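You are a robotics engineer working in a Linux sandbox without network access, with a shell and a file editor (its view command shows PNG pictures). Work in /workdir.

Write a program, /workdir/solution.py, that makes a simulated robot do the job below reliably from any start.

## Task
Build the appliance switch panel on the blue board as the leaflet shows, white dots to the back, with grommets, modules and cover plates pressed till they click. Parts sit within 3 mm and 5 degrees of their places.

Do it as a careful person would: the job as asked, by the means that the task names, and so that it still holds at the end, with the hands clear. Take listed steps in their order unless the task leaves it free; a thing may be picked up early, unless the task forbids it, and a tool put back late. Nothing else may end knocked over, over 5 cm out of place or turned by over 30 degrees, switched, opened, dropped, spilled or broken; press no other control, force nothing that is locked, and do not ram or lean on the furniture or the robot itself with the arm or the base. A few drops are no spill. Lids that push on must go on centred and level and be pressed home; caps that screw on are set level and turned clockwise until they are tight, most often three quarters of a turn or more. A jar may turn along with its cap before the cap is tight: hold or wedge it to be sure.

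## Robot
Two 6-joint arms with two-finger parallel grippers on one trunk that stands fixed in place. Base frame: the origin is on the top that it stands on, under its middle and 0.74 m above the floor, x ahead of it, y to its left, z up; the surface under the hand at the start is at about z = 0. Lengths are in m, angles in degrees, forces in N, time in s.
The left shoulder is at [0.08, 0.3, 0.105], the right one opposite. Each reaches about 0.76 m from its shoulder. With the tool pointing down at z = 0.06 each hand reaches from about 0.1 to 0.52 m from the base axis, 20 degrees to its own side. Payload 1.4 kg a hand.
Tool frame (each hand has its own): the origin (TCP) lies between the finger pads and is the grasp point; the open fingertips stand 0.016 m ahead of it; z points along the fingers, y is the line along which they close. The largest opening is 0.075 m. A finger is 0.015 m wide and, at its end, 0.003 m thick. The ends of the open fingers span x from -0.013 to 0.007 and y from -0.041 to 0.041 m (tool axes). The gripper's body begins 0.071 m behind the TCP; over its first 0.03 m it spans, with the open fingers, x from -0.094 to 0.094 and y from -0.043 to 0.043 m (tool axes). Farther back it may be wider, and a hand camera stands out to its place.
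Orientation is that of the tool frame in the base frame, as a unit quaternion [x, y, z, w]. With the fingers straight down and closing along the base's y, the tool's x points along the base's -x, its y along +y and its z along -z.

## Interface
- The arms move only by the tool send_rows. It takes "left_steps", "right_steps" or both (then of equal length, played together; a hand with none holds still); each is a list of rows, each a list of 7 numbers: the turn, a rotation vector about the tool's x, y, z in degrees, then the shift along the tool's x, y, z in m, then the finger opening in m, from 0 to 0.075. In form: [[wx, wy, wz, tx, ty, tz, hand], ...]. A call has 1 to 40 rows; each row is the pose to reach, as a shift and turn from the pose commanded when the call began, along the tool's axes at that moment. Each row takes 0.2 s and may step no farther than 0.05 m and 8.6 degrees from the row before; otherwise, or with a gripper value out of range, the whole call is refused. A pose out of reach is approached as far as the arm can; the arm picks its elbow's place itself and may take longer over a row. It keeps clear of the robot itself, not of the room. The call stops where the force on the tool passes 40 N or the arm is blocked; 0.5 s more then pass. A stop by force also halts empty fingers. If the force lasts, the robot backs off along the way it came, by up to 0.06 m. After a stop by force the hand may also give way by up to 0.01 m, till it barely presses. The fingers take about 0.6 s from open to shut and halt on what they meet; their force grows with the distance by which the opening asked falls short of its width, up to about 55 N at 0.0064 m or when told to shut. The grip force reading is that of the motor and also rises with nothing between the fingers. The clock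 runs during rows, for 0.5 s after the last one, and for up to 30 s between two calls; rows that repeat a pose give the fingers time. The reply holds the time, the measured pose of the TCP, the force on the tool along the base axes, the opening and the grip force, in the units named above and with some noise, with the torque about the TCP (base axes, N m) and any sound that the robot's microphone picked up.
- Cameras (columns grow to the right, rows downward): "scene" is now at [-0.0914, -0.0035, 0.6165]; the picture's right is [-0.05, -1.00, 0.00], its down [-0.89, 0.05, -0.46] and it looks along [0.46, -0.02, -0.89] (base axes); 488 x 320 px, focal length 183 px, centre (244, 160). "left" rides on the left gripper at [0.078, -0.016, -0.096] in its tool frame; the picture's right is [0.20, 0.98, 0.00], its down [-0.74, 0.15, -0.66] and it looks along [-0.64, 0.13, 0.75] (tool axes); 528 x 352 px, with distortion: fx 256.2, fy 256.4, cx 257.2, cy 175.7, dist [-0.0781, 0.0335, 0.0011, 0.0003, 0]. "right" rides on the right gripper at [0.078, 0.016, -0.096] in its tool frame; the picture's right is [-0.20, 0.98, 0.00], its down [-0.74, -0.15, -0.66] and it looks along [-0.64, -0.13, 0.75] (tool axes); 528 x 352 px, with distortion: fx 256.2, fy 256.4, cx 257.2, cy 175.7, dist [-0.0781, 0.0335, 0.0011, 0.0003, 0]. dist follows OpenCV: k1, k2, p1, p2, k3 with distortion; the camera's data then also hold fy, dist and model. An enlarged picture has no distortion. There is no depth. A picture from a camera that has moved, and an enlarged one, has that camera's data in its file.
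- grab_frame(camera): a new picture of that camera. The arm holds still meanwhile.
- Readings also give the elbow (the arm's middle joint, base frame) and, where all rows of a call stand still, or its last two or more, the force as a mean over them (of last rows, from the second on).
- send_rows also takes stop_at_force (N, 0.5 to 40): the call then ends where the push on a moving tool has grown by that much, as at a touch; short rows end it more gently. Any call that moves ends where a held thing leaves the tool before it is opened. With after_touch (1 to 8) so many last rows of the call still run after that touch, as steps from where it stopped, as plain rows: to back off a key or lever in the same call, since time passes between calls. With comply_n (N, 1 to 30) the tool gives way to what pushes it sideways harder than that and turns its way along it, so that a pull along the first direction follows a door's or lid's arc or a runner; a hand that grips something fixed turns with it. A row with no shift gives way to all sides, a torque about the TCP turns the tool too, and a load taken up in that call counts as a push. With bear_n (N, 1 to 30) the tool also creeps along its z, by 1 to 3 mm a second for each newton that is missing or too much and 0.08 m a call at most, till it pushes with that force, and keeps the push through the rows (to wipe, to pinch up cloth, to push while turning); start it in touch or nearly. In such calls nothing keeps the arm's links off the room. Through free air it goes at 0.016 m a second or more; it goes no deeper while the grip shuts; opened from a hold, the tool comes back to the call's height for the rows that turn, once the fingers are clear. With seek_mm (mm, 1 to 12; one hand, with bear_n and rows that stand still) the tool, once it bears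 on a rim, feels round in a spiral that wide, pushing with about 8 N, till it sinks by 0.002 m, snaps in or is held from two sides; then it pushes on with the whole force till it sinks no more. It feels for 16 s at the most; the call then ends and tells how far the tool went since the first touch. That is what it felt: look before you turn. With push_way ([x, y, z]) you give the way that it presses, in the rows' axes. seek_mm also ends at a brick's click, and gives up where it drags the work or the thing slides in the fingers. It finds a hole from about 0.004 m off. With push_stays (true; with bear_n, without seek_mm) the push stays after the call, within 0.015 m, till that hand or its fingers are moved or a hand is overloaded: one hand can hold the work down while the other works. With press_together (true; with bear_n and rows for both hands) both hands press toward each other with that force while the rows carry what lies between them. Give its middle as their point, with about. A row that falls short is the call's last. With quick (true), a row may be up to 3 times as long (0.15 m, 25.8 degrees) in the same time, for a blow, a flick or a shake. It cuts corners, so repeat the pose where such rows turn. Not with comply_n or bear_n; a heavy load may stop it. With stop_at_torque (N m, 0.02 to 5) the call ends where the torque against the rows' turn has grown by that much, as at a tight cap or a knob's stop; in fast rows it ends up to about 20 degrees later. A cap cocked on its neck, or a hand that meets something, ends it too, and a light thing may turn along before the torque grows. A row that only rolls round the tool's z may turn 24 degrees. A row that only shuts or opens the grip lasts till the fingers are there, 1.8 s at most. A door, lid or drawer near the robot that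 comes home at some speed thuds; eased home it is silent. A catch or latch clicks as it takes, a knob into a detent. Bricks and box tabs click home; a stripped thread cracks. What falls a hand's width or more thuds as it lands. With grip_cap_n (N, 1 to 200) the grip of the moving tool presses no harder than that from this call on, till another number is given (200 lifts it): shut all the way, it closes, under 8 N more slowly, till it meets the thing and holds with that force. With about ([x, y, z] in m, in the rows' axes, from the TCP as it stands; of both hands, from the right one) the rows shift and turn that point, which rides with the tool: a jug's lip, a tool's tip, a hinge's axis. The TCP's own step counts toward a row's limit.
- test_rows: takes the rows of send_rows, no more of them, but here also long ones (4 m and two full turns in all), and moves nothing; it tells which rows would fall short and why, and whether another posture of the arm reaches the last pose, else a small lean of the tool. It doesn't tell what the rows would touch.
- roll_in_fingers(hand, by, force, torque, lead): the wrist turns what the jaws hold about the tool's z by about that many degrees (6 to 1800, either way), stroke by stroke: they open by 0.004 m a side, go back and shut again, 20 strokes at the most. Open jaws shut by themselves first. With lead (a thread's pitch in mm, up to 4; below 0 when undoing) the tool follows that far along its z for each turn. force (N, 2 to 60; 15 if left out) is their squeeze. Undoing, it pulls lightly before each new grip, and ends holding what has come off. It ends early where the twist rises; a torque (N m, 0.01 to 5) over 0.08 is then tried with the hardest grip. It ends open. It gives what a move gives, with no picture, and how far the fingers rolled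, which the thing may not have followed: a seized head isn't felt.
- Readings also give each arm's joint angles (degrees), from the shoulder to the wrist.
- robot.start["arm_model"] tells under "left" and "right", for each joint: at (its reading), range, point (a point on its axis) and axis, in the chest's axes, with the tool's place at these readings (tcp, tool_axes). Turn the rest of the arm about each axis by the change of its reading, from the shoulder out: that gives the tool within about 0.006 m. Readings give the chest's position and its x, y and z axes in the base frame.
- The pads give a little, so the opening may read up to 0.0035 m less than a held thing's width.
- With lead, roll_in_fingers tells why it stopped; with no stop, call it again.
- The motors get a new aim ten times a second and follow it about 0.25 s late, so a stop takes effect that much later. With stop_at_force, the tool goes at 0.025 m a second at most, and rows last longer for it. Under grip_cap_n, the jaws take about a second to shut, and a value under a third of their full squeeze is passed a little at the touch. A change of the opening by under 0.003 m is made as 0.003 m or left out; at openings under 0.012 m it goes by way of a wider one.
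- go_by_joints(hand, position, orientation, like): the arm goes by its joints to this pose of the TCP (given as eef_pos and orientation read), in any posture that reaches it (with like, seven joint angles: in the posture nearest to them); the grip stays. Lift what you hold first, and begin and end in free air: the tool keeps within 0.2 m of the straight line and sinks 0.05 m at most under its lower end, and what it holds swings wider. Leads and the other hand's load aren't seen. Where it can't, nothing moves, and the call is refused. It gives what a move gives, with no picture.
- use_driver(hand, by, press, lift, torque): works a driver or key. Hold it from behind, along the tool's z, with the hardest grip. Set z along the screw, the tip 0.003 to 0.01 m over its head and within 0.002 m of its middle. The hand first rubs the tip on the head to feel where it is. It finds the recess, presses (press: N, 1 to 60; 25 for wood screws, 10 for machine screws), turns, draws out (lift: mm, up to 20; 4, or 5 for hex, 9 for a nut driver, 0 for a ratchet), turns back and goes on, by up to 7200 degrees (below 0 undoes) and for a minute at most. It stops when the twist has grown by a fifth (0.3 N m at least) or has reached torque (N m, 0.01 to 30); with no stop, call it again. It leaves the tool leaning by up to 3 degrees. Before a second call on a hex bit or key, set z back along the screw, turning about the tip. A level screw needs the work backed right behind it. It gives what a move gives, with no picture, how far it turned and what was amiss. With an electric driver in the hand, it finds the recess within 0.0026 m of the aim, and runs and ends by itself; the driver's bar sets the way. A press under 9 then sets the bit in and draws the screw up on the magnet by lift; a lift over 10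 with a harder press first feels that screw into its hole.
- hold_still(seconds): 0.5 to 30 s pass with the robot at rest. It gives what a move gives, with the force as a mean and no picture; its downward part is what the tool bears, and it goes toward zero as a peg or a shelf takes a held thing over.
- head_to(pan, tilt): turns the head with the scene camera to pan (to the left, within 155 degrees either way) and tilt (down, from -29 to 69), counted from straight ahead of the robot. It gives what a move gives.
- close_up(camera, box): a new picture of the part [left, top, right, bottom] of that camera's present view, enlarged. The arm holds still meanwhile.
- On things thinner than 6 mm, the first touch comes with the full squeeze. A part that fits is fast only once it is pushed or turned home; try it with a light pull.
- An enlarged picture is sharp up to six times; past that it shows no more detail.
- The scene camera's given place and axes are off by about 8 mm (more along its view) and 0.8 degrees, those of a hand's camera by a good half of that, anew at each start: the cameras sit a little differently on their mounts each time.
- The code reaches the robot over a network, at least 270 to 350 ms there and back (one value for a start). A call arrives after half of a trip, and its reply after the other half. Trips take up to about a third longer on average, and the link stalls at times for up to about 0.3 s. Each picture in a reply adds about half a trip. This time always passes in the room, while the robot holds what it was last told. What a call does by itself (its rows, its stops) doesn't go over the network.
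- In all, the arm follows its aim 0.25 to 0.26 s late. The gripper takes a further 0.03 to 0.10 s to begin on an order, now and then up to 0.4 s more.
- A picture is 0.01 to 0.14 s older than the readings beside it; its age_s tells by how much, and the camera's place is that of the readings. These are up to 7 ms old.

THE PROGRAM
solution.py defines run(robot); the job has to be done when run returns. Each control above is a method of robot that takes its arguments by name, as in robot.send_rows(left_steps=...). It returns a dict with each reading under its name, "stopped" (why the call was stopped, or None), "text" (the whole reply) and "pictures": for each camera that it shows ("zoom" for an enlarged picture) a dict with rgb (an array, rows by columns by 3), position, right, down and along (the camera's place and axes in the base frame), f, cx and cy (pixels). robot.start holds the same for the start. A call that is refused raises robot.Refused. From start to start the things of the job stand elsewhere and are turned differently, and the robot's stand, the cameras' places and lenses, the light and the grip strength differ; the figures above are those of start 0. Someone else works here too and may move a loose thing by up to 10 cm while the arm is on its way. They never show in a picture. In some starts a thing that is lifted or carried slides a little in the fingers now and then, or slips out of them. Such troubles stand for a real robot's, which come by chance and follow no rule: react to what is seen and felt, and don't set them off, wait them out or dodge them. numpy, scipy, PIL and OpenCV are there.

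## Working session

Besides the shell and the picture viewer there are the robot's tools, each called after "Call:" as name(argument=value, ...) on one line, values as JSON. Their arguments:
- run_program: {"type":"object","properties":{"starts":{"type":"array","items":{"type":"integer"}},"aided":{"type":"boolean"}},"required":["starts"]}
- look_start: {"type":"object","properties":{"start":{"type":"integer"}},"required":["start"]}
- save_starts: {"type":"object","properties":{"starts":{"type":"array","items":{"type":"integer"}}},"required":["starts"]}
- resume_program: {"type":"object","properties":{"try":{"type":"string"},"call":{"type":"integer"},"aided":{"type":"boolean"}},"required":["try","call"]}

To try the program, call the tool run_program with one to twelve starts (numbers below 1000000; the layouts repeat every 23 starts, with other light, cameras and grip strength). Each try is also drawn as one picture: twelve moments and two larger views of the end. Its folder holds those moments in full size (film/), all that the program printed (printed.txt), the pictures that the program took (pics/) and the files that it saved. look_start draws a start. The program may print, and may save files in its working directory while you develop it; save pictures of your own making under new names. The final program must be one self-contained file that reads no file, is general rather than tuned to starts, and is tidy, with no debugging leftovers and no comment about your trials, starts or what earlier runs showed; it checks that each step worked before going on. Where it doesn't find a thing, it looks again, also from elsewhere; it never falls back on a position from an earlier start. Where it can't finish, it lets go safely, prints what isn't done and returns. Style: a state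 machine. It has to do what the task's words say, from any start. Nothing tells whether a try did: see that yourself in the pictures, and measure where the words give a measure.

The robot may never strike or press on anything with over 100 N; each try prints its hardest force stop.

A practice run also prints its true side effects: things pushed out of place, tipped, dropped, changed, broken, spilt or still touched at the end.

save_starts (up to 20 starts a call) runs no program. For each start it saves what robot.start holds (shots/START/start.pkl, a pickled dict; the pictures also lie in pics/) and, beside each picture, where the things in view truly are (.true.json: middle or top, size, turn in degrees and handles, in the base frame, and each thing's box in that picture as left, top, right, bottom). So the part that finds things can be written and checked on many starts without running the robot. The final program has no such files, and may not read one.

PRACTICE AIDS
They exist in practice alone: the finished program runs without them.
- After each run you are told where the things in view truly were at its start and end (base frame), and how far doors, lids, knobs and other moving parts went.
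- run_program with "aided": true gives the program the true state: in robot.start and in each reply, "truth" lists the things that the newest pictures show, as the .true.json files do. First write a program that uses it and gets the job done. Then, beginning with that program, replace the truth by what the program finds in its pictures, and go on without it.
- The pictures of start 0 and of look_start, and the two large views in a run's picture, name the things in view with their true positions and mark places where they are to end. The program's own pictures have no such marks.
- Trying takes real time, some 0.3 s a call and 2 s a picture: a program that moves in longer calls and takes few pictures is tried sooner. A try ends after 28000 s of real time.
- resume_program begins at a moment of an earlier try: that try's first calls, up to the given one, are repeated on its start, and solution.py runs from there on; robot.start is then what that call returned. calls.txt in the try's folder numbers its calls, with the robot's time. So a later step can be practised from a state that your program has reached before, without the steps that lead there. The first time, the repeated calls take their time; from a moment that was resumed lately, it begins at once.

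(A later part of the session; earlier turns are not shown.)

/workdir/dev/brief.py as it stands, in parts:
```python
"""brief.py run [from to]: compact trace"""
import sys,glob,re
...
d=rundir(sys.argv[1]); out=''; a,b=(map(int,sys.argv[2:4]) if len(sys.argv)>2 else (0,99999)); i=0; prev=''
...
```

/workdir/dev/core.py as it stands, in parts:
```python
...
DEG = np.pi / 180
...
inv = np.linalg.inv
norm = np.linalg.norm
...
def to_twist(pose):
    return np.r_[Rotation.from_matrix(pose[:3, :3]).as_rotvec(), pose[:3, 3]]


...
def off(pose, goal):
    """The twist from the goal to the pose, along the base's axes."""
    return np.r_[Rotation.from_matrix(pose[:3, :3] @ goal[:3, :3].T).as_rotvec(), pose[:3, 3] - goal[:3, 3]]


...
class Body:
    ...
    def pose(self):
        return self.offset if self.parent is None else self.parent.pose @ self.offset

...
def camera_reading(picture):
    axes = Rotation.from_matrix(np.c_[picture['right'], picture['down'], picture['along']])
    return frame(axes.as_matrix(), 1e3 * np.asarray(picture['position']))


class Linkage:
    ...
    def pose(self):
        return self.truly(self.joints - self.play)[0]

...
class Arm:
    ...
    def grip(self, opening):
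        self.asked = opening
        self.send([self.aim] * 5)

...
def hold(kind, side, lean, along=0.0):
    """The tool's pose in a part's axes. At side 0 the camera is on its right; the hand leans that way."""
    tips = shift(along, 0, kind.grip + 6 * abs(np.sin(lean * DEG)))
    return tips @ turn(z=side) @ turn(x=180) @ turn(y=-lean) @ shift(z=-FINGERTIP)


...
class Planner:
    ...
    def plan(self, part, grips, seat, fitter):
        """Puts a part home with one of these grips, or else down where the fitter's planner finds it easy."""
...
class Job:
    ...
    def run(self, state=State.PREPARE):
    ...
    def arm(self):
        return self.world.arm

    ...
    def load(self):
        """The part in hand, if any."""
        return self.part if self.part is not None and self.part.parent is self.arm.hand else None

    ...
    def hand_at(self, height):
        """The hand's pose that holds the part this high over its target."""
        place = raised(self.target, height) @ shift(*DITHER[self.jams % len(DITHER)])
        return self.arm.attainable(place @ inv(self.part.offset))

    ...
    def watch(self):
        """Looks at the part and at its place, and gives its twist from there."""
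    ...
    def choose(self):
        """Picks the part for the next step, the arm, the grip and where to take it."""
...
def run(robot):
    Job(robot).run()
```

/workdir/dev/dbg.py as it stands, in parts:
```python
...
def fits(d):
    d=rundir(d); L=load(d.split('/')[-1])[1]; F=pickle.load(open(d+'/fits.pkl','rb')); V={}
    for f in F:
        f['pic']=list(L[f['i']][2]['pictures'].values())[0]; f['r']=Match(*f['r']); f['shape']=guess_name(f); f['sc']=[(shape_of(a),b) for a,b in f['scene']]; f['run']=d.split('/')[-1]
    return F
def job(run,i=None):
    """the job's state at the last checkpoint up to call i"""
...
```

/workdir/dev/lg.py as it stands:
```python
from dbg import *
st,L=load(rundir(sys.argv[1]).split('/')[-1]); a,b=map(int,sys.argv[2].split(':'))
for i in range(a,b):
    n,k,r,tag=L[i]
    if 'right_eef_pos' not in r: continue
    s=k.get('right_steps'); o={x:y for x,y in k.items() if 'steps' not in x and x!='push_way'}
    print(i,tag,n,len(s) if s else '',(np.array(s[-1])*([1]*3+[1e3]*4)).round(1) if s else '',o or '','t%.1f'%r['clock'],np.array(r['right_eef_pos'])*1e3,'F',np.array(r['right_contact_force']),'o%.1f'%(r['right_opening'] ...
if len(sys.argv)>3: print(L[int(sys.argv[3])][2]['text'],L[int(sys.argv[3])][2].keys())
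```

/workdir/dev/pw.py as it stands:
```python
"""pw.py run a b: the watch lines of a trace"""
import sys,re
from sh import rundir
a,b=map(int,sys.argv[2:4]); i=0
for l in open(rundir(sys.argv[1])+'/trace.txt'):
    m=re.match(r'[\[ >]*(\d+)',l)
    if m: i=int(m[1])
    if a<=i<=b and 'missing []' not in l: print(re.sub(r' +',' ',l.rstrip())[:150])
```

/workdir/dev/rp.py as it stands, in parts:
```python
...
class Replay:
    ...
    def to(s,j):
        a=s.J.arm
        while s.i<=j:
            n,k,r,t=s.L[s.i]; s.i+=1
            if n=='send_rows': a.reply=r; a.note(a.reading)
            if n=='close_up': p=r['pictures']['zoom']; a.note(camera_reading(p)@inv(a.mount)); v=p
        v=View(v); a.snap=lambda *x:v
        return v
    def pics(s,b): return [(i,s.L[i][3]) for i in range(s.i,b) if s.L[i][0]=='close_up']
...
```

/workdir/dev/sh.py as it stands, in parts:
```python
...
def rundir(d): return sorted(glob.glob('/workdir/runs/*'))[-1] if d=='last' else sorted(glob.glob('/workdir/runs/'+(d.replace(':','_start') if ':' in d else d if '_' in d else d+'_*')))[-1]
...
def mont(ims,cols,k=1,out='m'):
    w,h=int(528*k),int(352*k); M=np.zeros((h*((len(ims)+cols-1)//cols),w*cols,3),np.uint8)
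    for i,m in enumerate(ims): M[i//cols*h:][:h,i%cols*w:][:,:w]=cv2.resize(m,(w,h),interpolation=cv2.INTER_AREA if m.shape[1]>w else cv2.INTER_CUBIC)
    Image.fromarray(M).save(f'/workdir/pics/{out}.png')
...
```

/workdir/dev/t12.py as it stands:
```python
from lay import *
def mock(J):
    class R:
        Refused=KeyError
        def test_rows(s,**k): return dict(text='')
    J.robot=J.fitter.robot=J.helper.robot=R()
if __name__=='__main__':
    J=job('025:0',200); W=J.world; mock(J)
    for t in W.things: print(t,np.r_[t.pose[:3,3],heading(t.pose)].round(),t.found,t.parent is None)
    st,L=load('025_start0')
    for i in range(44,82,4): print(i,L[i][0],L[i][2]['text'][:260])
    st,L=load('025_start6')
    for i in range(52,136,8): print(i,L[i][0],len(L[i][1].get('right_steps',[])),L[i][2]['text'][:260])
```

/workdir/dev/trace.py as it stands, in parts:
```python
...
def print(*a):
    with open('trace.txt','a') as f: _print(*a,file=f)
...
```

View /workdir/pics/m.png

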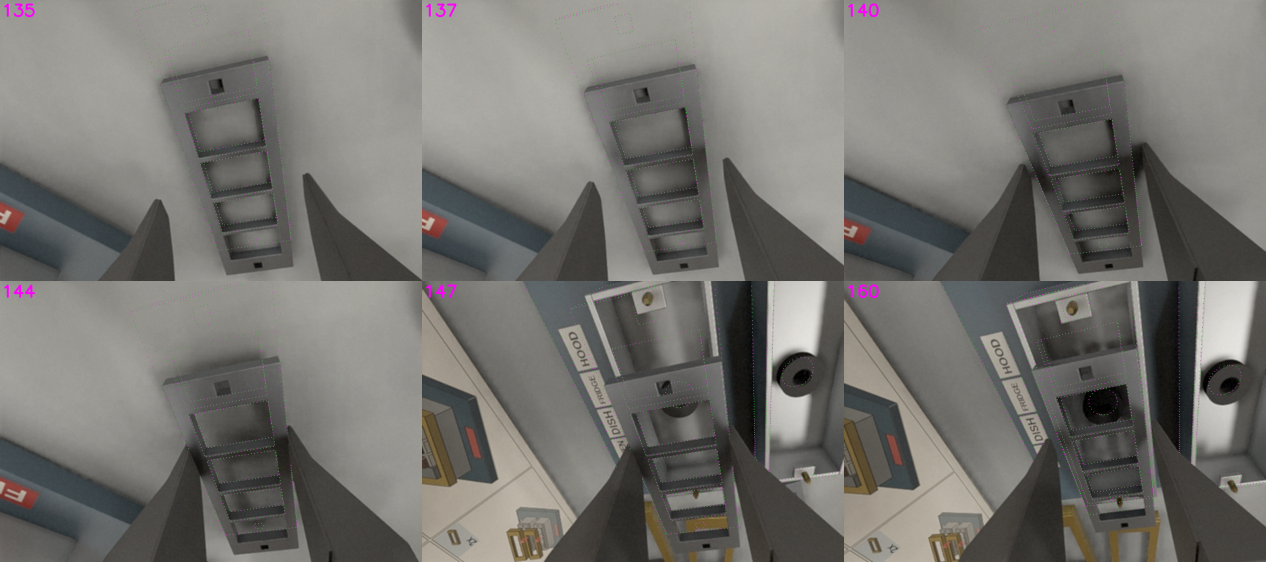

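```bash
cd /workdir/dev && cat > ev.py <<'E'
"""ev.py run [starts]: only the unusual lines"""
import sys,subprocess,glob,re
ss=sys.argv[2:] or sorted((d.split('start')[1] for d in glob.glob(f'/workdir/runs/{sys.argv[1]}_*')),key=int)
for s in ss:
    print('==',s); n=0
    for l in subprocess.run(['python3','brief.py',f'{sys.argv[1]}:{s}'],capture_output=True,text=True).stdout.split('\n'):
        if '<' in l or 'RELAY' in l and 'cover' not in l or 'LEFT' in l:
            l=re.sub(r'c\(o\d+ x0.0 z0.0 r0\)|\d+:rec |\d+:sea ?|\(right hand\)|>> |in row \d+ ','',l); l=re.sub(r'<(\w+): the arm was stopped on its way \(.*?\)>',r'<\1 stop>',l).replace('the held thing left the tool','LEFT-TOOL')
            n+=1
            if n<8: print(re.sub(r' +',' ',l)[:420])
E
python3 ev.py 026 0 2 3 5 6 7 10 11 13
```

```text
== 0
98 black grommet at [ 117. -365. 0.] side -90 lean 10 RELAY <101 OOR: row 2 (row 2: the arm would meet the robot's body; short by 0.008 m and 0.0 degrees) | stopped : > <APPROACH: the fingers meet something at the black grommet> 
156 black grommet at [ 117. -365. 0.] side -59 lean 29 RELAY c(o25 x-0.1 z-0.9 r1) <168 OOR: row 1 (row 1: the arm would meet the robot's body; short by 0.007 m and 0.0 degrees)> <CARRY stop> <175 OOR: row 1 (row 1: the arm would meet the robot's body; short by 0.016 m and 0.0 degrees)> <CARRY stop> 183:set 
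630 white fuse at [ 329. -349. 0.] <644 stopped : the force on the tool passed its limit at 40 N (the readings are from after the stop)> 650:ali... 660:ins (0.1 0.1 1.6) SNAP F24
677 white fuse at [ 318. -493. 0.] side 180 lean 10 c(o35 x-1.3 z0.3 r1) 696:ali... 701:ins (0.2 0.6 2.2) <716 stopped : the force on the tool passed its limit at 40 N (the readings are from after the stop)> <PRESS: the white fuse does not click> 721:ali... 728:ins (3.1 0.8 20.1) <INSERT: the white fuse has jammed> 738:ali... 743:ins (-0.2 0.5 1.9) SNAP F24
759 white fuse at [ 365. -430. 0.] c(o35 x-1.2 z0.3 r0) 775:ali..... 791:ins (0.1 -0.7 1.6) SNAP POP <PRESS: the white fuse does not click> 805:set 
818 white fuse at [ 299. -271. 0.] c(o35 x-1.4 z0.2 r0) 833:ali..... 846:ins (2.6 0.4 20.0) <INSERT: the white fuse has jammed> 857:set 
918 brown carrier at [ 152. -270. -0.] lean 29 RELAY c(o28 x-0.4 z0.1 r1) 934:set 
== 2
57 black grommet at [ 127. -416. -0.] <APPROACH: the black grommet is not where it was> 
670 brass cover at [491. 118. -1.] side -90 lean 29 RELAY <GRASP: the brass cover is not where it was> <missing ['brass cover']> 695:set 
706 brass cover at [330. 90. 0.] lean 11 <APPROACH: the brass cover is not where it was> 
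716 brass cover at [326. 152. -0.] lean 11 c(o58 x-0.7 z-0.6 r0) <733 stopped : LEFT-TOOL> <CARRY stop> <RECOVER: the brass cover has slipped out> 
== 3
192 steel yoke at [ 98. -13. -0.] lean 19 RELAY c(o49 x0.7 z-0.0 r1) <208 stopped : LEFT-TOOL> <CARRY stop> <RECOVER: the steel yoke has slipped out> 
280 red switch at [ 470. -337. 0.] side 180 298:ali.... 315:ins (0.0 -0.4 0.5) SNAP F19 <330 stopped : LEFT-TOOL>
== 5
628 brown carrier at [ 133. -372. 0.] side -90 lean 29 RELAY c(o18 x0.0 z-0.3 r1) 642:set 
736 red carrier at [ 234. -333. -0.] c(o28 x-0.9 z0.7 r0) 753:ali..... 768:ins (2.2 0.4 12.6) <INSERT: the red carrier has jammed> 776:ali..... 796:ins (0.2 0.2 0.8) F4 (0.3 0.2 0.2)
810 brass cover at [388. 81. -0.] lean 11 c(o59 x0.2 z-0.6 r0) 829:ali..... 842:ins (1.9 0.5 7.6) <INSERT: the brass cover has jammed> 854:ali..... 866:ins (2.0 0.3 7.5) <INSERT: the brass cover has jammed> 879:ali... 891:ins (1.9 0.0 7.8) <INSERT: the brass cover has jammed> 905:ali..... 926:ins (2.1 0.6 7.8) <INSERT: the brass cover has jammed> 938:ali... 945:ins (1.9 0.8 7.6) <INSERT: the brass cover has jammed> 9
== 6
589 white fuse at [ 403. -470. 0.] c(o35 x0.6 z0.5 r0) 611:ali..... 624:ins (-0.2 -0.3 1.6) SNAP F25 <642 stopped : LEFT-TOOL>
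646 brown carrier at [ 142. -396. -0.] side -90 <APPROACH: the brown carrier is not where it was> <659 the right upper arm leant on something, up to 8 N | stopped : LEFT-TOOL> <SEARCH stop> <missing ['slate board', 'red carrier']> <CHOOSE: the board is not to be found> <missing ['brown carrier', 'red carrier']> <CHOOSE: no brown carrier is in reach> <missing ['slate board', 'brown carrier']> <CHOOSE: the board is not
== 7
283 green switch at [ 309. -288. 0.] c(o35 x-0.6 z0.4 r0) 299:ali..... 313:ins (-0.3 -0.3 1.4) SNAP F26 <328 stopped : LEFT-TOOL>
700 black carrier at [ 127. -191. -0.] side -90 c(o18 x-0.1 z0.6 r0) 714:ali..... 725:ins (-1.9 -0.6 12.6) <INSERT: the black carrier has jammed> 735:ali... 741:ins (2.0 0.1 12.3) <INSERT: the black carrier has jammed> 749:ali..... 768:ins (0.4 0.1 0.5) F4 (-0.0 -0.6 0.2)
815 brass cover at [405. 60. -0.] lean 11 c(o58 x-0.1 z1.1 r1) 840:ali..... 859:ins (1.9 0.8 8.0) <INSERT: the brass cover has jammed> 868:ali..... 891:ins (2.6 0.5 8.0) <INSERT: the brass cover has jammed> 903:ali.... 920:ins (0.1 0.2 1.2) SNAP F23
== 10
345 blue switch at [ 475. -393. -0.] 365:ali..... 380:ins (2.2 1.1 20.8) <INSERT: the blue switch has jammed> 392:ali..... 405:ins (-0.2 -0.6 2.2) SNAP F26
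521 white fuse at [ 283. -354. -0.] c(o35 x0.4 z0.6 r0) 540:ali... 546:ins (2.2 1.6 20.0) <INSERT: the white fuse has jammed> 555:ali..... 572:ins (0.0 -0.0 1.6) SNAP F22
813 red carrier at [ 149. -278. -0.] side 180 lean 29 RELAY c(o28 x-0.3 z-0.1 r1) 827:set 
882 brass cover at [403. 94. 0.] lean 18 c(o58 x-1.6 z0.5 r0) 902:ali..... 922:ins (2.2 1.4 7.6) <INSERT: the brass cover has jammed> 933:ali..... 949:ins (1.8 -0.2 7.2) <INSERT: the brass cover has jammed> 958:ali..... 971:ins (1.8 1.1 7.2) <INSERT: the brass cover has jammed> 981:ali. 987:set 
== 11
== 13
286 blue switch at [ 290. -493. 0.] side 180 c(o35 x-0.6 z-0.3 r0) 299:ali... 305:ins (0.2 -0.0 1.5) SNAP F19 <318 stopped : LEFT-TOOL>
712 brass cover at [560. 65. -0.] side -90 lean 36 RELAY <GRASP: the brass cover is not where it was> <missing ['brass cover']> 736:set 
745 brass cover at [365. 59. 0.] lean 11 <APPROACH: the brass cover is not where it was> 
```

```bash
cd /workdir/dev && export OMP_NUM_THREADS=1; python3 pw.py 026:6 633 662; python3 lg.py 026:6 638:661 | cut -c1-170; python3 pw.py 026:5 829 866
```

```text
[633 t1040] press
 >> 639 heard: snap
[641 t1057] release F [25]
 >> 642 stopped in row 3 (right hand): the held thing left the tool; the commanded pose is now the measured one
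[643 t1060] check
[643 t1060] choose
[646 t1060] approach brown carrier at [ 142. -396. -0.] side -90 lean 0
APPROACH: the brown carrier is not where it was
[650 t1066] recover
[651 t1072] search
 >> 659 the right upper arm leant on something, up to 8 N | stopped in row 11 (right hand): the held thing left the tool; the commanded pose is now th
SEARCH: the arm was stopped on its way (stopped in row 11 (right hand): the held thing left the tool; the commanded pose is now the measured one)
[660 t1088] recover
[661 t1089] search
 missing ['slate board', 'red carrier']
638 press send_rows 4 [-0.8  0.1  0.1 -0.1  2.3  6.   0. ]  t1051.6 [ 306.9 -168.7   84.1] F [-0.2  1.1 22.8] o35.1 g 50.7 
639 press send_rows 4 [-1.1  0.  -0.1 -0.2  3.   6.   0. ]  t1053.3 [ 306.2 -169.1   82.1] F [ 2.6  1.2 25. ] o35.1 g 50.6 
640 press send_rows 13 [  6.8  -0.5  -0.1   2.4 -11.6 -41.7   0. ]  t1056.8 [ 308.2 -169.2   84.7] F [1.9 1.7 2.6] o35.1 g 50.3 
641 release send_rows 5 [-0.  -0.  -0.   0.  -0.   0.  40.1]  t1058.9 [ 307.6 -169.5   83.7] F [-0.1 -0.5 -0.3] o41.3 g 10.5 
642 release send_rows 5 [ -0.    0.    0.    0.7  -0.3 -26.3  40.1]  t1060.2 [ 306.4 -170.8   92. ] F [-1.2 -1.  -1.2] o39.2 g 0.0 stopped in row 3 (right hand): the held
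647 approach send_rows 13 [ -2.2   0.8  63.5 244.3 151.4  26.8  30.5]  t1066.0 [ 200.8 -401.3   88.6] F [10.1  7.9 15.6] o35.4 g 40.3 
650 recover send_rows 19 [  4.2 -15.5  -4.3 -56.2 -19.6 -17.1  30.5]  t1072.0 [ 204.9 -402.1   91.1] F [0.6 1.4 2.4] o35.4 g 40.4 
652 search send_rows 23 [ -24.2  -16.8  174.1  -57.4  -71.8 -139.9   30.5]  t1078.2 [ 228.5 -448.9  207.5] F [  0.    2.  -15.4] o35.1 g 40.0 
653 search send_rows 5 [-0. -0.  0. -0.  0.  0.  0.]  t1080.1 [ 228.6 -448.9  207.5] F [  0.8  -0.7 -13.6] o35.1 g 51.0 
659 search send_rows 30 [  94.    17.4 -208.   -63.7   -7.5  -23.7    0. ]  t1087.7 [ 199.8 -397.6  193.6] F [ 1.  -1.1  1.2] o0.0 g 37.2 stopped in row 11 (right hand): 
660 recover send_rows 3 [ 0.  0. -0.  0. -0.  0.  0.]  t1089.3 [ 199.8 -397.7  193.7] F [0.3 0.3 0.7] o0.0 g 37.6 
[829 t1319] align
 829 [-0.52 0.57 -0.07 -0.5 -1.58 38.44] F [1.7 0.7 1. ] [0.7 0.89]
 831 [-0.01 0.01 -0.13 0.15 -0.64 24.9 ] F [-1.5 -0.9 -1.8] [0.71 0.86]
 835 [ 0.26 -0.27 0.28 1.26 0.27 17.4 ] F [-0.8 -0.1 -0.8] [0.73 0.86]
 837 [ 0.14 -0.06 0.01 1. 0. 16.91] F [-0.4 -0.6 -0.9] [0.72 0.83]
 841 [-0.12 -0.07 -0.03 1.01 -0.52 16.28] F [ 0.2 -0.2 -0.9] [0.7 0.83]
[842 t1336] insert
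 850 [ 0.22 -0.57 -0.04 1.93 0.47 7.56] F [0.3 0. 3.9] [0.69 0.86]
INSERT: the brass cover has jammed
[851 t1350] recover
[852 t1353] search
[852 t1353] choose
[852 t1353] carry open 58.6 in hand [0. 0. 0. 0. 0. 0.]
[854 t1355] align
 854 [-0.42 0.14 -0. 0.38 -0.72 40.18] F [3. 1.1 0.3] [0.7 0.86]
 857 [ 0.16 -0.19 0.24 2.05 0.48 23.65] F [ 3.8 0.7 -0.5] [0.71 0.85]
 860 [ 0.09 -0.19 -0. 2.1 0.34 17.64] F [-0.3 0.3 -0.7] [0.72 0.86]
 863 [ 0.07 -0.14 -0.05 1.93 0.33 16.42] F [-1.2 0.5 -1. ] [0.71 0.88]
 865 [ 0.08 -0.16 -0.04 1.94 0.27 16.51] F [-0.4 0.7 -1.1] [0.71 0.88]
[866 t1371] insert
```

View /workdir/runs/026_start6/film.png

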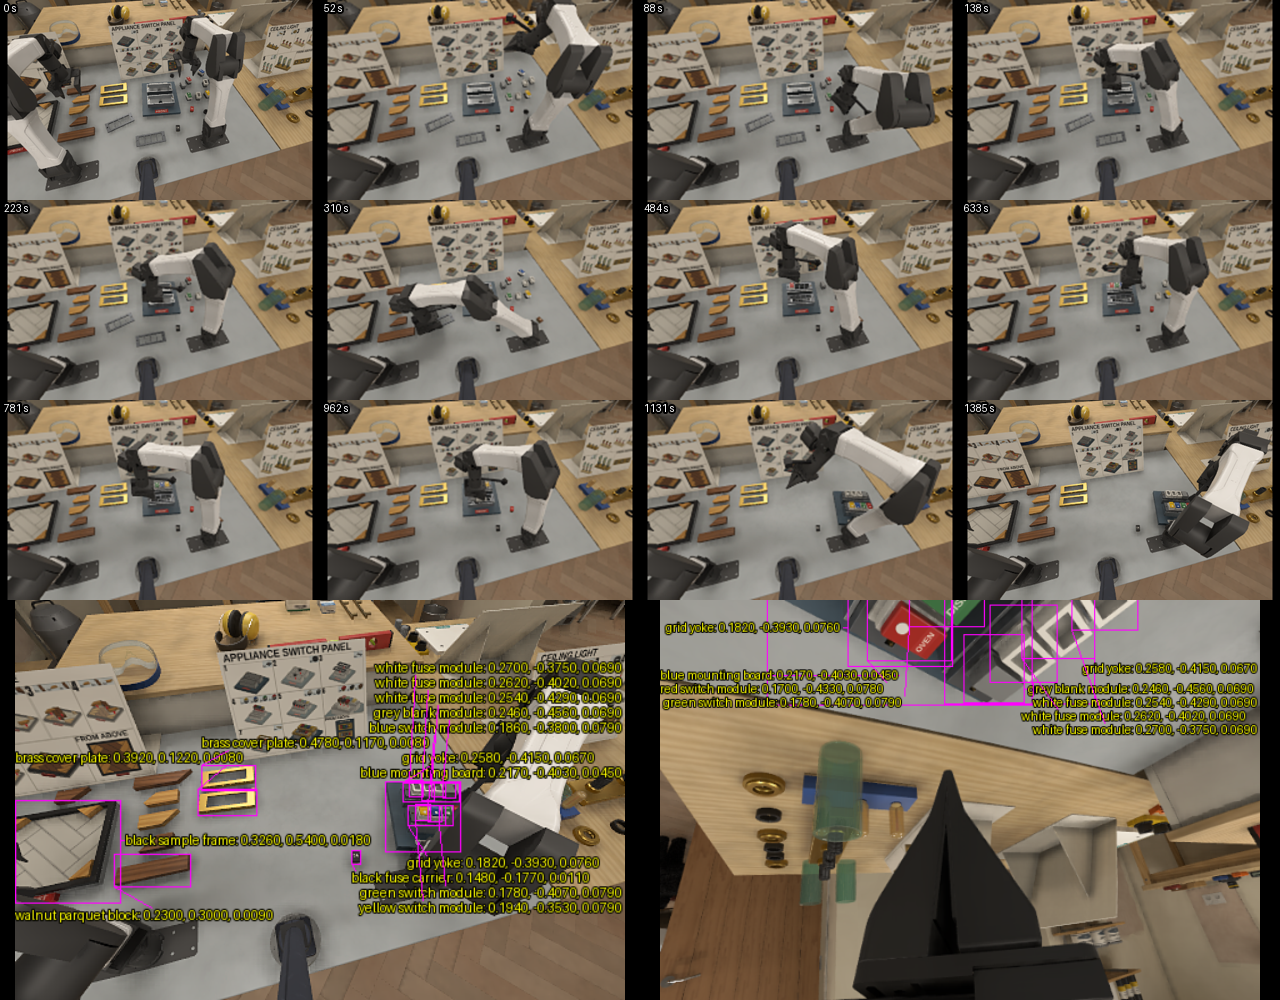

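```bash
cd /workdir/dev && export OMP_NUM_THREADS=1; python3 lg.py 026:5 830:866 | cut -c1-120; python3 - <<'E'
from rp import *
R=Replay('026:5',852); J=R.J; J.choose()
print('jams',J.jams, J.plan.grip.hold.round(2)[:3], J.arm.joints/DEG)
for i,tag in R.pics(866):
    v=R.to(i); h=J.hand_at(16.5); a=off(J.arm.hand.pose,h)*U; e=J.watch(); print(i,'before',a,'after',off(J.arm.hand.pose,J.hand_at(16.5))*U,e*U,'wobble',to_twist(J.arm.hand.offset)*U)
E
```

```text
830 align send_rows 4 [ 0.6 -0.5 -0.2  1.6  0.2 14.   0. ]  t1321.7 [ 401.9 -148.6  104.6] F [-1.5 -0.9 -1.8] o58.6 g 59
832 align send_rows 3 [-0.  -0.  -0.1  1.2  0.6  8.3  0. ]  t1324.3 [ 401.9 -147.2   98. ] F [ 0.8  0.9 -0.6] o58.6 g 58
833 align send_rows 3 [-0.2 -0.1 -0.2 -0.1 -0.9  1.9  0. ]  t1325.8 [ 402.3 -146.7   96.8] F [ 1.4  0.9 -0.4] o58.6 g 59
834 align send_rows 3 [-0.2  0.2  0.3  0.3 -0.6  0.6  0. ]  t1327.3 [ 402.9 -147.6   96.5] F [-0.8 -0.1 -0.8] o58.6 g 58
836 align send_rows 3 [-0.2  0.2  0.3  0.3  1.4  0.7  0. ]  t1330.0 [ 402.2 -147.2   96.1] F [-0.4 -0.6 -0.9] o58.6 g 59
838 align send_rows 3 [-0.1  0.1  0.  -0.   1.   0.3  0. ]  t1332.8 [ 401.8 -147.    95.8] F [0.7 0.7 0.2] o58.6 g 59.4 
839 align send_rows 3 [ 0.   0.1 -0.1 -0.3 -0.8 -0.2  0. ]  t1334.3 [ 401.8 -146.9   95.6] F [-1.6 -0.6 -1.1] o58.6 g 58
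840 align send_rows 3 [ 0.1  0.1 -0.2 -0.3 -0.8 -0.4  0. ]  t1335.8 [ 402.1 -147.3   95.7] F [ 0.2 -0.2 -0.9] o58.6 g 59
842 insert send_rows 4 [-0.1 -0.1 -0.   0.9  1.3  6.8  0. ]  t1338.6 [ 401.4 -146.5   90.8] F [ 0.4 -0.3 -0.7] o58.6 g 5
843 insert send_rows 4 [ 0.1 -0.2 -0.1  1.2 -0.6  6.2  0. ]  t1340.3 [ 402.9 -145.2   86.5] F [ 0.2 -0.3  2.2] o58.6 g 5
844 insert send_rows 3 [-0.2 -0.1 -0.   1.5  0.7  1.7  0. ]  t1341.8 [ 403.1 -146.9   87. ] F [ 0.3 -0.8  3.1] o58.6 g 5
845 insert send_rows 3 [-0.3  0.1  0.3  1.4  0.3  2.3  0. ]  t1343.2 [ 403.1 -147.    87. ] F [1.6 0.3 5.3] o58.6 g 59.1
846 insert send_rows 3 [-0.4  0.1  0.2  1.3  0.3  2.3  0. ]  t1344.7 [ 403.1 -147.2   86.7] F [0.3 1.2 5.4] o58.6 g 59.1
847 insert send_rows 3 [-0.4  0.1  0.2  1.   0.2  2.   0. ]  t1346.2 [ 403.2 -147.5   86.3] F [-0.8  1.1  4.5] o58.6 g 5
848 insert send_rows 4 [-0.4  0.2  0.2  1.6  0.6  6.1  0. ]  t1347.9 [ 403.4 -147.5   85.8] F [1.2 0.3 9.3] o58.6 g 59.1
849 insert send_rows 6 [  0.5   0.2  -0.4  -0.5   2.3 -12.2   0. ]  t1349.9 [ 403.2 -147.7   86.6] F [0.3 0.  3.9] o58.6
851 recover send_rows 5 [ 1.4 -0.7 -0.2 -3.1 -4.8 -7.3  0. ]  t1353.0 [ 403.1 -147.9   87.2] F [-1.  -0.1 -1. ] o58.6 g 
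853 carry send_rows 3 [ -0.5   0.1  -0.   -8.1  -0.9 -33.1   0. ]  t1355.3 [ 401.8 -147.8  119.9] F [3.  1.1 0.3] o58.6 
855 align send_rows 4 [ 0.2 -0.4 -0.   2.8  0.5 15.6  0. ]  t1358.2 [ 401.8 -148.   104. ] F [ 3.4  0.9 -0.1] o58.6 g 58
856 align send_rows 3 [ 0.2 -0.4 -0.2 -1.  -1.8  0.3  0. ]  t1359.8 [ 403.9 -147.6  103.5] F [ 3.8  0.7 -0.5] o58.6 g 58
858 align send_rows 3 [-0.1  0.1  0.3  1.9  1.8  6.8  0. ]  t1362.5 [ 402.6 -148.3   97.3] F [ 0.5  0.6 -1. ] o58.6 g 58
859 align send_rows 3 [ 0.1  0.   0.1 -0.6 -1.1  1.2  0. ]  t1364.0 [ 403.6 -147.3   96.8] F [-0.3  0.3 -0.7] o58.6 g 59
861 align send_rows 3 [-0.2  0.1  0.   0.5  1.4  1.   0. ]  t1366.8 [ 402.2 -147.2   94. ] F [ 0.7  0.8 -0.7] o58.6 g 58
862 align send_rows 3 [ 0.1 -0.  -0.1 -0.8 -1.2 -1.9  0. ]  t1368.3 [ 403.3 -147.    95.8] F [-1.2  0.5 -1. ] o58.6 g 59
864 align send_rows 3 [-0.2  0.1 -0.   0.2  1.2 -0.2  0. ]  t1370.9 [ 403.4 -147.2   95.9] F [-0.4  0.7 -1.1] o58.6 g 59
jams 1 [[ 0.98 -0.   -0.21 28.62]
 [-0.   -1.    0.   -0.16]
 [-0.21 -0.   -0.98 22.36]] [ 25.22  19.46  89.22  63.67  79.14 -67.64]
854 before [-0.16  0.24  0.02 -0.13 -0.36 24.19] after [-0.22  0.21  0.02 -0.19 -0.57 23.83] [-0.22  0.21  0.02  0.42 -0.65 40.22] wobble [ 0.05  0.01 -0.    0.15 -0.    0.28]
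857 before [ 0.39 -0.05  0.28  1.59  0.08  7.39] after [ 0.37 -0.11  0.27  1.48  0.38  7.01] [ 0.37 -0.11  0.27  2.09  0.53 23.69] wobble [ 0.07 -0.   -0.   -0.08  0.07  0.53]
860 before [ 0.31 -0.08  0.    1.26  0.29  0.91] after [ 0.29 -0.12  0.01  1.38  0.27  1.03] [ 0.29 -0.12  0.01  2.12  0.4  17.68] wobble [ 0.08 -0.01 -0.01 -0.05 -0.06  0.24]
863 before [ 0.29 -0.06 -0.03  1.3   0.58 -0.12] after [ 0.26 -0.07 -0.04  1.2   0.27 -0.17] [ 0.26 -0.07 -0.04  1.95  0.39 16.46] wobble [ 0.07  0.01 -0.01  0.22  0.04  0.17]
865 before [ 0.27 -0.08 -0.02  1.15  0.27 -0.03] after [ 0.25 -0.09 -0.03  1.2   0.21 -0.08] [ 0.25 -0.09 -0.03  1.95  0.32 16.55] wobble [ 0.08  0.01 -0.01  0.26 -0.    0.19]
```

```bash
cd /workdir/dev && export OMP_NUM_THREADS=1; python3 - <<'E'
from rp import *
for run in('026:5','026:2','026:7','026:10','026:0','026:11','026:13'):
    J=job(run,300); st,L=load(rundir(run).split('/')[-1]); a=J.fitter; D=[]
    for i in range(60,len(L)-1):
        if L[i][0]=='send_rows' and L[i+1][0]=='close_up' and L[i][3]=='align':
            a.reply=L[i][2]; D.append(off(camera_reading(L[i+1][2]['pictures']['zoom'])@inv(a.mount),a.reading)*U)
    D=np.array(D); print(run,len(D),np.median(D,0),D.std(0))
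st,L=load('026_start5'); print({k:v for k,v in L[860][2].items() if k!='pictures'}); print({k:v for k,v in L[860][2]['pictures']['zoom'].items()}); print(L[859][2]['right_eef_pos'],L[859][2]['right_orientation'])
for i in range(2,9):
    if L[i][0]in('grab_frame','send_rows'): print(i,L[i][0],L[i][2].get('right_eef_pos'),L[i][2].get('right_orientation'),list(L[i][2].keys())[:6])
E
```

```text
026:5 72 [ 0.03 -0.07 -0.    1.61 -0.29  0.29] [0.08 0.06 0.06 0.51 0.33 0.28]
026:2 34 [-0.13  0.1   0.04  0.61 -0.92 -0.3 ] [0.05 0.09 0.06 0.34 0.49 0.28]
026:7 79 [ 0.1  -0.19 -0.08  1.17  0.83  0.68] [0.09 0.07 0.05 0.22 0.42 0.21]
026:10 79 [ 0.06 -0.03 -0.09  1.51  0.47  0.47] [0.06 0.06 0.06 0.46 0.35 0.22]
026:0 61 [ 0.04  0.05 -0.03  0.87  0.52  0.62] [0.05 0.06 0.06 0.36 0.4  0.2 ]
026:11 44 [ 0.06 -0.    0.1  -0.36 -1.08 -0.25] [0.06 0.05 0.06 0.26 0.26 0.23]
026:13 46 [-0.01 -0.01  0.11 -1.29  0.15 -0.04] [0.05 0.06 0.05 0.38 0.25 0.22]
{'stopped': None, 'text': '1.29 times; it has an f, cx and cy of its own', '1.29 times; it has an f, cx and cy of its own': ''}
{'position': array([ 0.39, -0.25,  0.17]), 'right': array([-0.99,  0.14,  0.  ]), 'down': array([0.08, 0.57, 0.81]), 'along': array([ 0.11,  0.81, -0.58]), 'f': 330.2, 'cx': 309.6, 'cy': 239.3, 'age_s': 0.12, 'file': '/workdir/runs/026_start5/pics/923_zoom.png'}
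[0.4036, -0.1473, 0.0968] [0.724, -0.68, -0.067, -0.095]
3 send_rows [0.3467, -0.1788, 0.2402] [0.641, 0.706, 0.297, -0.061] ['stopped', 'text', 'clock', 'left_eef_pos', 'left_orientation', 'left_contact_force']
4 send_rows [0.3467, -0.1789, 0.2401] [0.641, 0.706, 0.297, -0.061] ['stopped', 'text', 'clock', 'left_eef_pos', 'left_orientation', 'left_contact_force']
5 grab_frame None None ['stopped', 'text', 'taken', 'pictures']
7 send_rows [0.3466, -0.1795, 0.2407] [0.642, 0.704, 0.298, -0.062] ['stopped', 'text', 'clock', 'left_eef_pos', 'left_orientation', 'left_contact_force']
```

```bash
cd /workdir/dev && export OMP_NUM_THREADS=1; python3 - <<'E'
from rp import *
for run in('026:5','026:7','026:10','026:13'):
    J=job(run,300); st,L=load(rundir(run).split('/')[-1]); a=J.fitter; M=[];T=[];tags=[]
    for i in range(2,len(L)-1):
        if L[i][0]=='send_rows' and L[i+1][0]=='close_up' and 'right_steps' in L[i][1]:
            a.reply=L[i][2]; M.append(to_twist(inv(a.mount)@inv(a.reading)@camera_reading(L[i+1][2]['pictures']['zoom']))*U); T.append(a.reading); tags.append(L[i][3])
    M=np.array(M); tags=np.array(tags)
    a.reply=st; m0=inv(a.reading)@camera_reading(st['pictures']['right']); print(run,'start mount',to_twist(inv(a.mount)@m0)*U)
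    for t in('search','approach','grasp','align','insert','check'): print('  ',t,(tags==t).sum(),np.median(M[tags==t],0),M[tags==t].std(0))
    a.reply=L[4][2]; print('  ',L[5][2]['pictures']['right']['position']*1e3,L[6][2]['pictures']['zoom']['position']*1e3)
E
```

```text
026:5 start mount [ 0.06  0.03 -0.   -0.91  0.75  0.25]
   search 7 [-0.04 -0.    0.03 -0.17  0.29  0.  ] [0.05 0.07 0.04 0.57 0.45 0.26]
   approach 51 [-0.03 -0.04 -0.   -1.31  0.2  -0.09] [0.07 0.07 0.09 0.5  0.36 0.32]
   grasp 17 [-0.   -0.04 -0.02 -1.34  0.2  -0.15] [0.06 0.08 0.05 0.53 0.37 0.36]
   align 72 [-0.04 -0.04 -0.04 -1.53  0.03 -0.24] [0.08 0.05 0.06 0.3  0.31 0.2 ]
   insert 22 [-0.06 -0.05 -0.04 -1.5   0.05 -0.16] [0.04 0.06 0.05 0.43 0.18 0.12]
   check 0 [nan nan nan nan nan nan] [nan nan nan nan nan nan]
   [ 321.  -158.9  360.8] [ 320.9 -158.9  360.8]
026:7 start mount [-0.21 -0.11 -0.06  0.52  0.85  0.2 ]
   search 6 [ 0.01 -0.04  0.06  0.1   0.12  0.08] [0.04 0.08 0.07 0.36 0.54 0.28]
   approach 54 [-0.16 -0.17 -0.03 -0.56  0.91  0.21] [0.07 0.08 0.07 0.39 0.36 0.32]
   grasp 18 [-0.15 -0.2  -0.03 -0.55  0.83  0.24] [0.07 0.07 0.06 0.42 0.31 0.33]
   align 79 [-0.16 -0.17 -0.04 -0.44  0.99  0.31] [0.07 0.07 0.07 0.38 0.23 0.21]
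   insert 21 [-0.15 -0.18 -0.04 -0.44  0.97  0.29] [0.04 0.07 0.06 0.39 0.19 0.19]
   check 0 [nan nan nan nan nan nan] [nan nan nan nan nan nan]
   [ 320.4 -159.3  361.6] [ 320.4 -159.3  361.6]
026:10 start mount [-0.13 -0.06  0.17 -0.19  1.13  0.54]
   search 6 [-0.06  0.01  0.12 -0.07  0.19  0.14] [0.06 0.05 0.07 0.3  0.37 0.3 ]
   approach 60 [-0.07 -0.05  0.1  -1.03  0.73  0.25] [0.06 0.09 0.09 0.68 0.39 0.32]
   grasp 20 [-0.08 -0.07  0.05 -0.87  0.87  0.18] [0.06 0.07 0.09 0.5  0.34 0.27]
   align 79 [-0.07 -0.08  0.06 -1.12  0.81  0.29] [0.06 0.07 0.06 0.36 0.34 0.29]
   insert 22 [-0.09 -0.08  0.06 -1.1   0.73  0.23] [0.05 0.06 0.06 0.41 0.25 0.24]
   check 0 [nan nan nan nan nan nan] [nan nan nan nan nan nan]
   [ 321.8 -158.5  360.9] [ 321.8 -158.5  360.9]
026:13 start mount [ 0.05  0.03 -0.18  0.66 -0.44 -0.45]
   search 7 [ 0.   -0.01 -0.08  0.04  0.02 -0.19] [0.03 0.06 0.07 0.24 0.52 0.26]
   approach 55 [-0.    0.03 -0.1   1.11 -0.21 -0.12] [0.06 0.06 0.08 0.57 0.35 0.37]
   grasp 18 [-0.    0.07 -0.11  1.15 -0.25 -0.1 ] [0.04 0.07 0.04 0.45 0.27 0.36]
   align 46 [-0.    0.05 -0.09  1.15 -0.15 -0.03] [0.05 0.05 0.05 0.43 0.24 0.22]
   insert 17 [-0.02  0.07 -0.1   1.17 -0.11  0.01] [0.04 0.06 0.06 0.39 0.22 0.11]
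   check 0 [nan nan nan nan nan nan] [nan nan nan nan nan nan]
   [ 318.9 -158.7  360.6] [ 318.9 -158.7  360.6]
numpy/_core/fromnumeric.py:3860: RuntimeWarning: Mean of empty slice.
  return _methods._mean(a, axis=axis, dtype=dtype,
numpy/_core/_methods.py:136: RuntimeWarning: invalid value encountered in divide
  ret = um.true_divide(
numpy/_core/_methods.py:222: RuntimeWarning: Degrees of freedom <= 0 for slice
  ret = _var(a, axis=axis, dtype=dtype, out=out, ddof=ddof,
numpy/_core/_methods.py:180: RuntimeWarning: invalid value encountered in divide
  arrmean = um.true_divide(arrmean, div, out=arrmean,
numpy/_core/_methods.py:211: RuntimeWarning: invalid value encountered in divide
  ret = um.true_divide(
```

```bash
cd /workdir/dev && export OMP_NUM_THREADS=1; python3 - <<'E' 2>&1 | grep -v Warn
from rp import *
for run in('026:5','026:7','026:10','026:13','026:3'):
    J=job(run,300); st,L=load(rundir(run).split('/')[-1]); a=J.fitter; A=[];b=[];A2=[];b2=[];n=[]
    for i in range(2,len(L)-1):
        if L[i][0]=='send_rows' and L[i+1][0]=='close_up' and 'right_steps' in L[i][1]:
            a.reply=L[i][2]; T=a.reading; C=camera_reading(L[i+1][2]['pictures']['zoom']); s=np.array(L[i][1]['right_steps'])
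            A.append(np.c_[T[:3,:3],np.eye(3)]); b.append(C[:3,3]-T[:3,3]); b2.append(off(C@inv(a.mount),T)[:3]/DEG); n.append(norm(s[-1,3:6]-s[-2,3:6])*1e3)
    A=np.array(A); b=np.array(b); n=np.array(n)
    x=np.linalg.lstsq(A.reshape(-1,6),b.ravel(),rcond=None)[0]; x0=np.linalg.lstsq(A.reshape(-1,6)[:,:3],b.ravel(),rcond=None)[0]
    r=b-A@x; y=np.linalg.lstsq(A.reshape(-1,6),np.ravel(b2),rcond=None)[0]
    print(run,x,'res',r.std(0),'without',(b-A[...,:3]@x0).std(0),'slow',r[n<.3].std(0),'fast',r[n>2].std(0),'rot',y[3:],(b2-A@y).std(0))
E
```

```text
026:5 [ 78.28  16.21 -96.31   0.64  -0.15   0.05] res [0.26 0.29 0.26] without [0.4  0.31 0.26] slow [0.2  0.15 0.15] fast [0.32 0.32 0.3 ] rot [ 0.03 -0.02 -0.1 ] [0.07 0.06 0.07]
026:7 [ 78.22  16.22 -96.56   0.48   0.36  -0.18] res [0.25 0.28 0.28] without [0.28 0.37 0.29] slow [0.19 0.24 0.18] fast [0.29 0.31 0.35] rot [ 0.05 -0.09  0.  ] [0.07 0.06 0.06]
026:10 [ 78.23  16.22 -96.26   0.62   0.21   0.11] res [0.27 0.29 0.25] without [0.38 0.34 0.26] slow [0.22 0.16 0.16] fast [0.28 0.3  0.29] rot [ 0.   -0.07  0.01] [0.06 0.06 0.07]
026:13 [ 78.23  16.21 -96.56  -0.59   0.2   -0.22] res [0.27 0.29 0.26] without [0.4  0.31 0.25] slow [0.15 0.17 0.17] fast [0.31 0.29 0.29] rot [-0.01  0.02  0.05] [0.05 0.06 0.07]
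026:3 [ 78.22  16.25 -96.68  -0.37  -0.46  -0.31] res [0.27 0.32 0.33] without [0.29 0.37 0.34] slow [0.16 0.16 0.17] fast [0.28 0.38 0.31] rot [ 0.05 -0.04 -0.02] [0.06 0.07 0.07]
```

```bash
cd /workdir/dev && export OMP_NUM_THREADS=1; python3 lg.py 026:0 632:650 | cut -c1-130; python3 pw.py 026:0 642 646;  python3 lg.py 026:0 706:720 | cut -c1-130; python3 lg.py 026:0 794:804 | cut -c1-130; python3 pw.py 026:0 790 806
```

```text
633 approach send_rows 4 [ 0.1 -0.3 -0.4  0.9  2.1 22.8 47.6]  t897.1 [ 338.3 -349.    63.1] F [-0.8 -0.6 -0.1] o48.3 g 0.1 
634 approach send_rows 3 [-0.3 -0.1 -0.1 -2.4  0.1  1.1 47.6]  t898.5 [ 337.5 -347.6   61.6] F [0.6 0.7 0.5] o48.3 g 0.0 
635 approach send_rows 3 [-0.1 -0.  -0.1 -2.2 -1.  -0.4 47.6]  t900.1 [ 337.7 -345.2   61.5] F [-1.   0.   0.1] o48.3 g 0.1 
637 approach send_rows 4 [ 0.   0.  -0.1  0.7  0.4 22.2 47.6]  t902.6 [ 338.3 -345.6   40.2] F [-0.1  0.4  0.1] o48.3 g 0.1 
639 approach send_rows 3 [-0.2  0.  -0.   0.9  0.6  0.9 47.6]  t904.8 [ 336.7 -346.1   38.2] F [-1.6 -0.7  0.4] o48.3 g 0.1 
640 approach send_rows 3 [ 0.  -0.1  0.5  0.4 -1.7 -1.7 47.6]  t906.4 [ 336.9 -346.5   38. ] F [-0.3  0.8 -0.4] o48.3 g 0.1 
641 approach send_rows 3 [ 0.3 -0.  -0.   0.  -1.5 -1.9 47.6]  t907.8 [ 340.3 -346.1   40.5] F [-1.1  0.3  0.3] o48.3 g 0.1 
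642 approach send_rows 3 [-0.  -0.  -0.1  0.   1.9  0.5 47.6]  t909.4 [ 340.3 -345.7   40.6] F [0.4 0.4 0.6] o48.3 g 0.0 
643 approach send_rows 3 [-0.1 -0.1 -0.1 -0.2  1.8  0.6 47.6]  t911.0 [ 338.5 -345.1   39.8] F [ 2.2 -0.4  0.3] o48.3 g 0.1 
644 grasp send_rows 5 [-0. -0.  0.  0.  0.  0.  0.]  t912.0 [ 337.  -346.4   41.6] F [-0.5  0.5 -0.6] o38.4 g 0.1 stopped in row 1
645 grasp send_rows 3 [ -0.    0.   -0.    0.1  -0.1 -10.    0. ]  t913.5 [ 336.  -346.2   45.4] F [ 0.9  0.9 -0.7] o35.3 g 54.9 
646 grasp send_rows 3 [ 0.5 -0.  -0.   0.1 -1.  -6.2  0. ]  t915.0 [ 336.3 -346.4   52.8] F [-1.   0.1 -0.5] o35.3 g 54.9 
649 carry send_rows 19 [  -0.5   -1.3    0.7 -230.    55.7  -79.4    0. ]  t921.4 [ 284.7 -114.3  131.9] F [0.9 0.9 0.6] o35.3 g 5
[644 t911] grasp
 >> 644 stopped in row 1 (right hand): the force on the tool passed its limit at 40 N (the readings are from after the stop); the commanded pose is no
707 press send_rows 4 [ 0.8 -1.3  0.3 -5.2 -3.4  4.7  0. ]  t1019.4 [ 281.6 -149.9   88.4] F [-0.5  0.3  5.9] o35.0 g 55.0 
708 press send_rows 5 [ 1.3 -1.7  0.1 -6.6 -5.   7.9  0. ]  t1021.3 [ 281.5 -150.5   87.7] F [ 0.  -0.9  9.8] o35.0 g 54.9 
709 press send_rows 5 [ 1.3 -1.6  0.2 -7.1 -5.1  7.4  0. ]  t1023.2 [ 280.9 -150.8   87.2] F [ 0.  -0.1 14.1] o35.0 g 54.6 
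710 press send_rows 5 [ 1.3 -1.7  0.3 -6.8 -6.   7.3  0. ]  t1025.0 [ 280.2 -151.    86.7] F [ 0.  -0.8 16.9] o35.0 g 55.1 
711 press send_rows 5 [ 1.5 -1.7  0.  -6.6 -6.   7.2  0. ]  t1027.1 [ 278.5 -151.    83.8] F [-2.6 -0.2 20. ] o35.0 g 54.5 
712 press send_rows 6 [ 1.8 -1.8  0.  -6.4 -7.   9.2  0. ]  t1029.2 [ 277.  -152.2   82.1] F [ 0.1 -0.8 25.2] o35.0 g 54.9 
713 press send_rows 6 [ 1.7 -1.9  0.5 -7.7 -7.2  8.2  0. ]  t1031.3 [ 276.3 -152.3   81.7] F [ 1.1 -0.6 29.7] o35.0 g 55.2 
714 press send_rows 5 [ 1.6 -1.8  0.6 -6.4 -6.8  7.2  0. ]  t1033.2 [ 276.1 -152.7   81.3] F [ 0.7 -1.  34.3] o35.0 g 54.9 
715 press send_rows 5 [ 1.2 -1.4  0.4 -4.9 -4.2  5.2  0. ]  t1035.0 [ 275.6 -152.5   81. ] F [ 1.6 -1.8 35.6] o35.0 g 55.3 
716 press send_rows 6 [ 1.9 -2.3  0.1 -7.2 -7.4  8.3  0. ]  t1036.7 [ 280.3 -149.    88.9] F [-0.7 -2.   6.5] o35.0 g 55.2 stopped
717 press send_rows 3 [-0.  0.  0. -0. -0. -0.  0.]  t1038.1 [ 280.4 -149.3   88.9] F [-1.4 -1.3  4.7] o35.0 g 55.3 
718 recover send_rows 3 [-0.  -0.2 -0.  -0.3  0.1 -0.1  0. ]  t1039.6 [ 280.4 -149.3   88.9] F [-0.4 -1.5  4.8] o35.0 g 55.0 
794 insert send_rows 4 [-0.1 -0.   0.   0.1  0.1  6.2  0. ]  t1166.0 [ 282.  -172.7   85.3] F [-0.2  0.9  1.3] o35.3 g 55.3 
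795 insert send_rows 6 [-2.3  1.9  0.1  4.9  7.6 10.1  0. ]  t1168.1 [ 281.3 -172.7   84.5] F [-0.3  0.   7.2] o35.3 g 54.5 
797 press send_rows 4 [-1.   0.2  0.  -0.6  1.5  4.1  0. ]  t1171.3 [ 281.2 -172.8   84.1] F [ 0.3  0.6 11.6] o35.3 g 54.9 
798 press send_rows 4 [-0.9  0.1  0.1  0.2  3.1  6.3  0. ]  t1172.9 [ 280.8 -172.2   83.9] F [ 0.2  1.  13.7] o35.3 g 55.2 
799 press send_rows 4 [-1.1  0.3  0.  -1.2  2.3  5.4  0. ]  t1174.6 [ 280.5 -171.5   82.6] F [-1.4 -0.6 16.7] o35.3 g 54.8 
800 press send_rows 7 [  3.1  -0.   -0.2   0.9  -6.3 -17.3   0. ]  t1177.0 [ 281.2 -172.7   83.3] F [ 0.9 -0.2  6.5] o35.3 g 55.2 
801 recover send_rows 3 [ 0.1  0.6  0.2  1.2 -0.7 -0.7  0. ]  t1178.5 [ 281.2 -173.1   83.5] F [-1.  -0.6  4.7] o35.3 g 54.9 
 790 [ 0.04 -0. 0.05 0.38 0.39 24.58] F [-0.1 0. 0.5] [0.79 0.9 0.84]
[791 t1158] insert
 796 [-0.4 0.2 -0.08 0.09 -0.68 1.63] F [-0.3 0. 7.2] [0.79 0.93 0.85]
[797 t1168] press
 >> 799 heard: snap
 >> 800 heard: pop
PRESS: the white fuse does not click
[801 t1177] recover
[802 t1178] search
[802 t1178] choose
[803 t1178] carry open 35.3 in hand [0. 0. 0. 0. 0. 0.]
[805 t1185] set_down
```

```bash
cd /workdir/dev && export OMP_NUM_THREADS=1; python3 - <<'E' 2>&1 | grep -v Warn
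from rp import *
F=fits('026:9')
for f in F:
    if f['shape']=='cover' and f['i']<54: print(f['i'],f['by'],'%.2f %.2f'%(f['r'].support,f['r'].share),f['r'].pose[:3,3].round())
st,L=load('026_start9'); I=[i for i in range(54) if L[i][0]=='close_up' and L[i][2]['pictures']['zoom']['f']<280]; print(I)
mont([L[i][2]['pictures']['zoom']['rgb'] for i in I][:9],3,.8)
import collections
D=collections.defaultdict(list)
for s in (0,2,3,4,5,7,8,10,11,13):
    F=fits('026:%d'%s)
    for f,g in zip(F,F[1:]):
        if f['by'].startswith('identify') and g['by'].startswith('identify') and g['i']>f['i'] and g['r'].share>.75 and np.allclose(f['pose'],g['pose']): D[g['shape']].append(g['r'].support)
for k,v in D.items(): print(k,np.sort(v)[:14],np.median(v))
E
```

```text
17 identify<discover 0.85 1.00 [ 150. -127.  381.]
18 identify<discover 0.86 1.00 [ 150. -127.  381.]
17 identify<discover 0.81 0.32 [261. -64. 414.]
19 identify<discover 0.85 0.32 [261. -64. 415.]
26 fit<review 0.84 0.99 [  45. -113.  393.]
26 identify<discover 0.85 0.33 [156. -50. 429.]
27 identify<discover 0.85 0.33 [158. -51. 432.]
30 fit<review 0.00 0.00 [-195. -364.  296.]
30 identify<discover 0.36 0.56 [245. 226. 468.]
37 fit<review 0.00 0.00 [-370. -379.  232.]
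43 fit<review 0.00 0.00 [-503. -312.  261.]
49 fit<review 0.00 0.00 [ 98. 522. 466.]
49 identify<discover 0.34 0.64 [ -45. -206.  317.]
53 fit<review 0.00 0.00 [ 56. 350. 473.]
[8, 17, 26, 30, 37, 43, 49, 53]
board [0.82 0.83 0.84 0.86 0.87 0.89 0.9  0.91 0.93 0.93] 0.877837146277949
grommet [0.27 0.32 0.34 0.35 0.36 0.36 0.36 0.38 0.39 0.39 0.39 0.4  0.4  0.41] 0.47180847728966896
carrier [0.3  0.34 0.36 0.36 0.36 0.39 0.39 0.4  0.4  0.43 0.43 0.43 0.48 0.48] 0.8206484353126067
cover [0.66 0.71 0.74 0.75 0.76 0.76 0.78 0.81 0.81 0.81 0.82 0.83 0.84 0.84] 0.832710947508683
yoke [0.46 0.48 0.49 0.56 0.56 0.58 0.6  0.6  0.63 0.65 0.67 0.7  0.72 0.74] 0.6887689306219114
module [0.28 0.29 0.33 0.35 0.35 0.35 0.36 0.4  0.41 0.41 0.42 0.42 0.45 0.48] 0.7912064701255654
```

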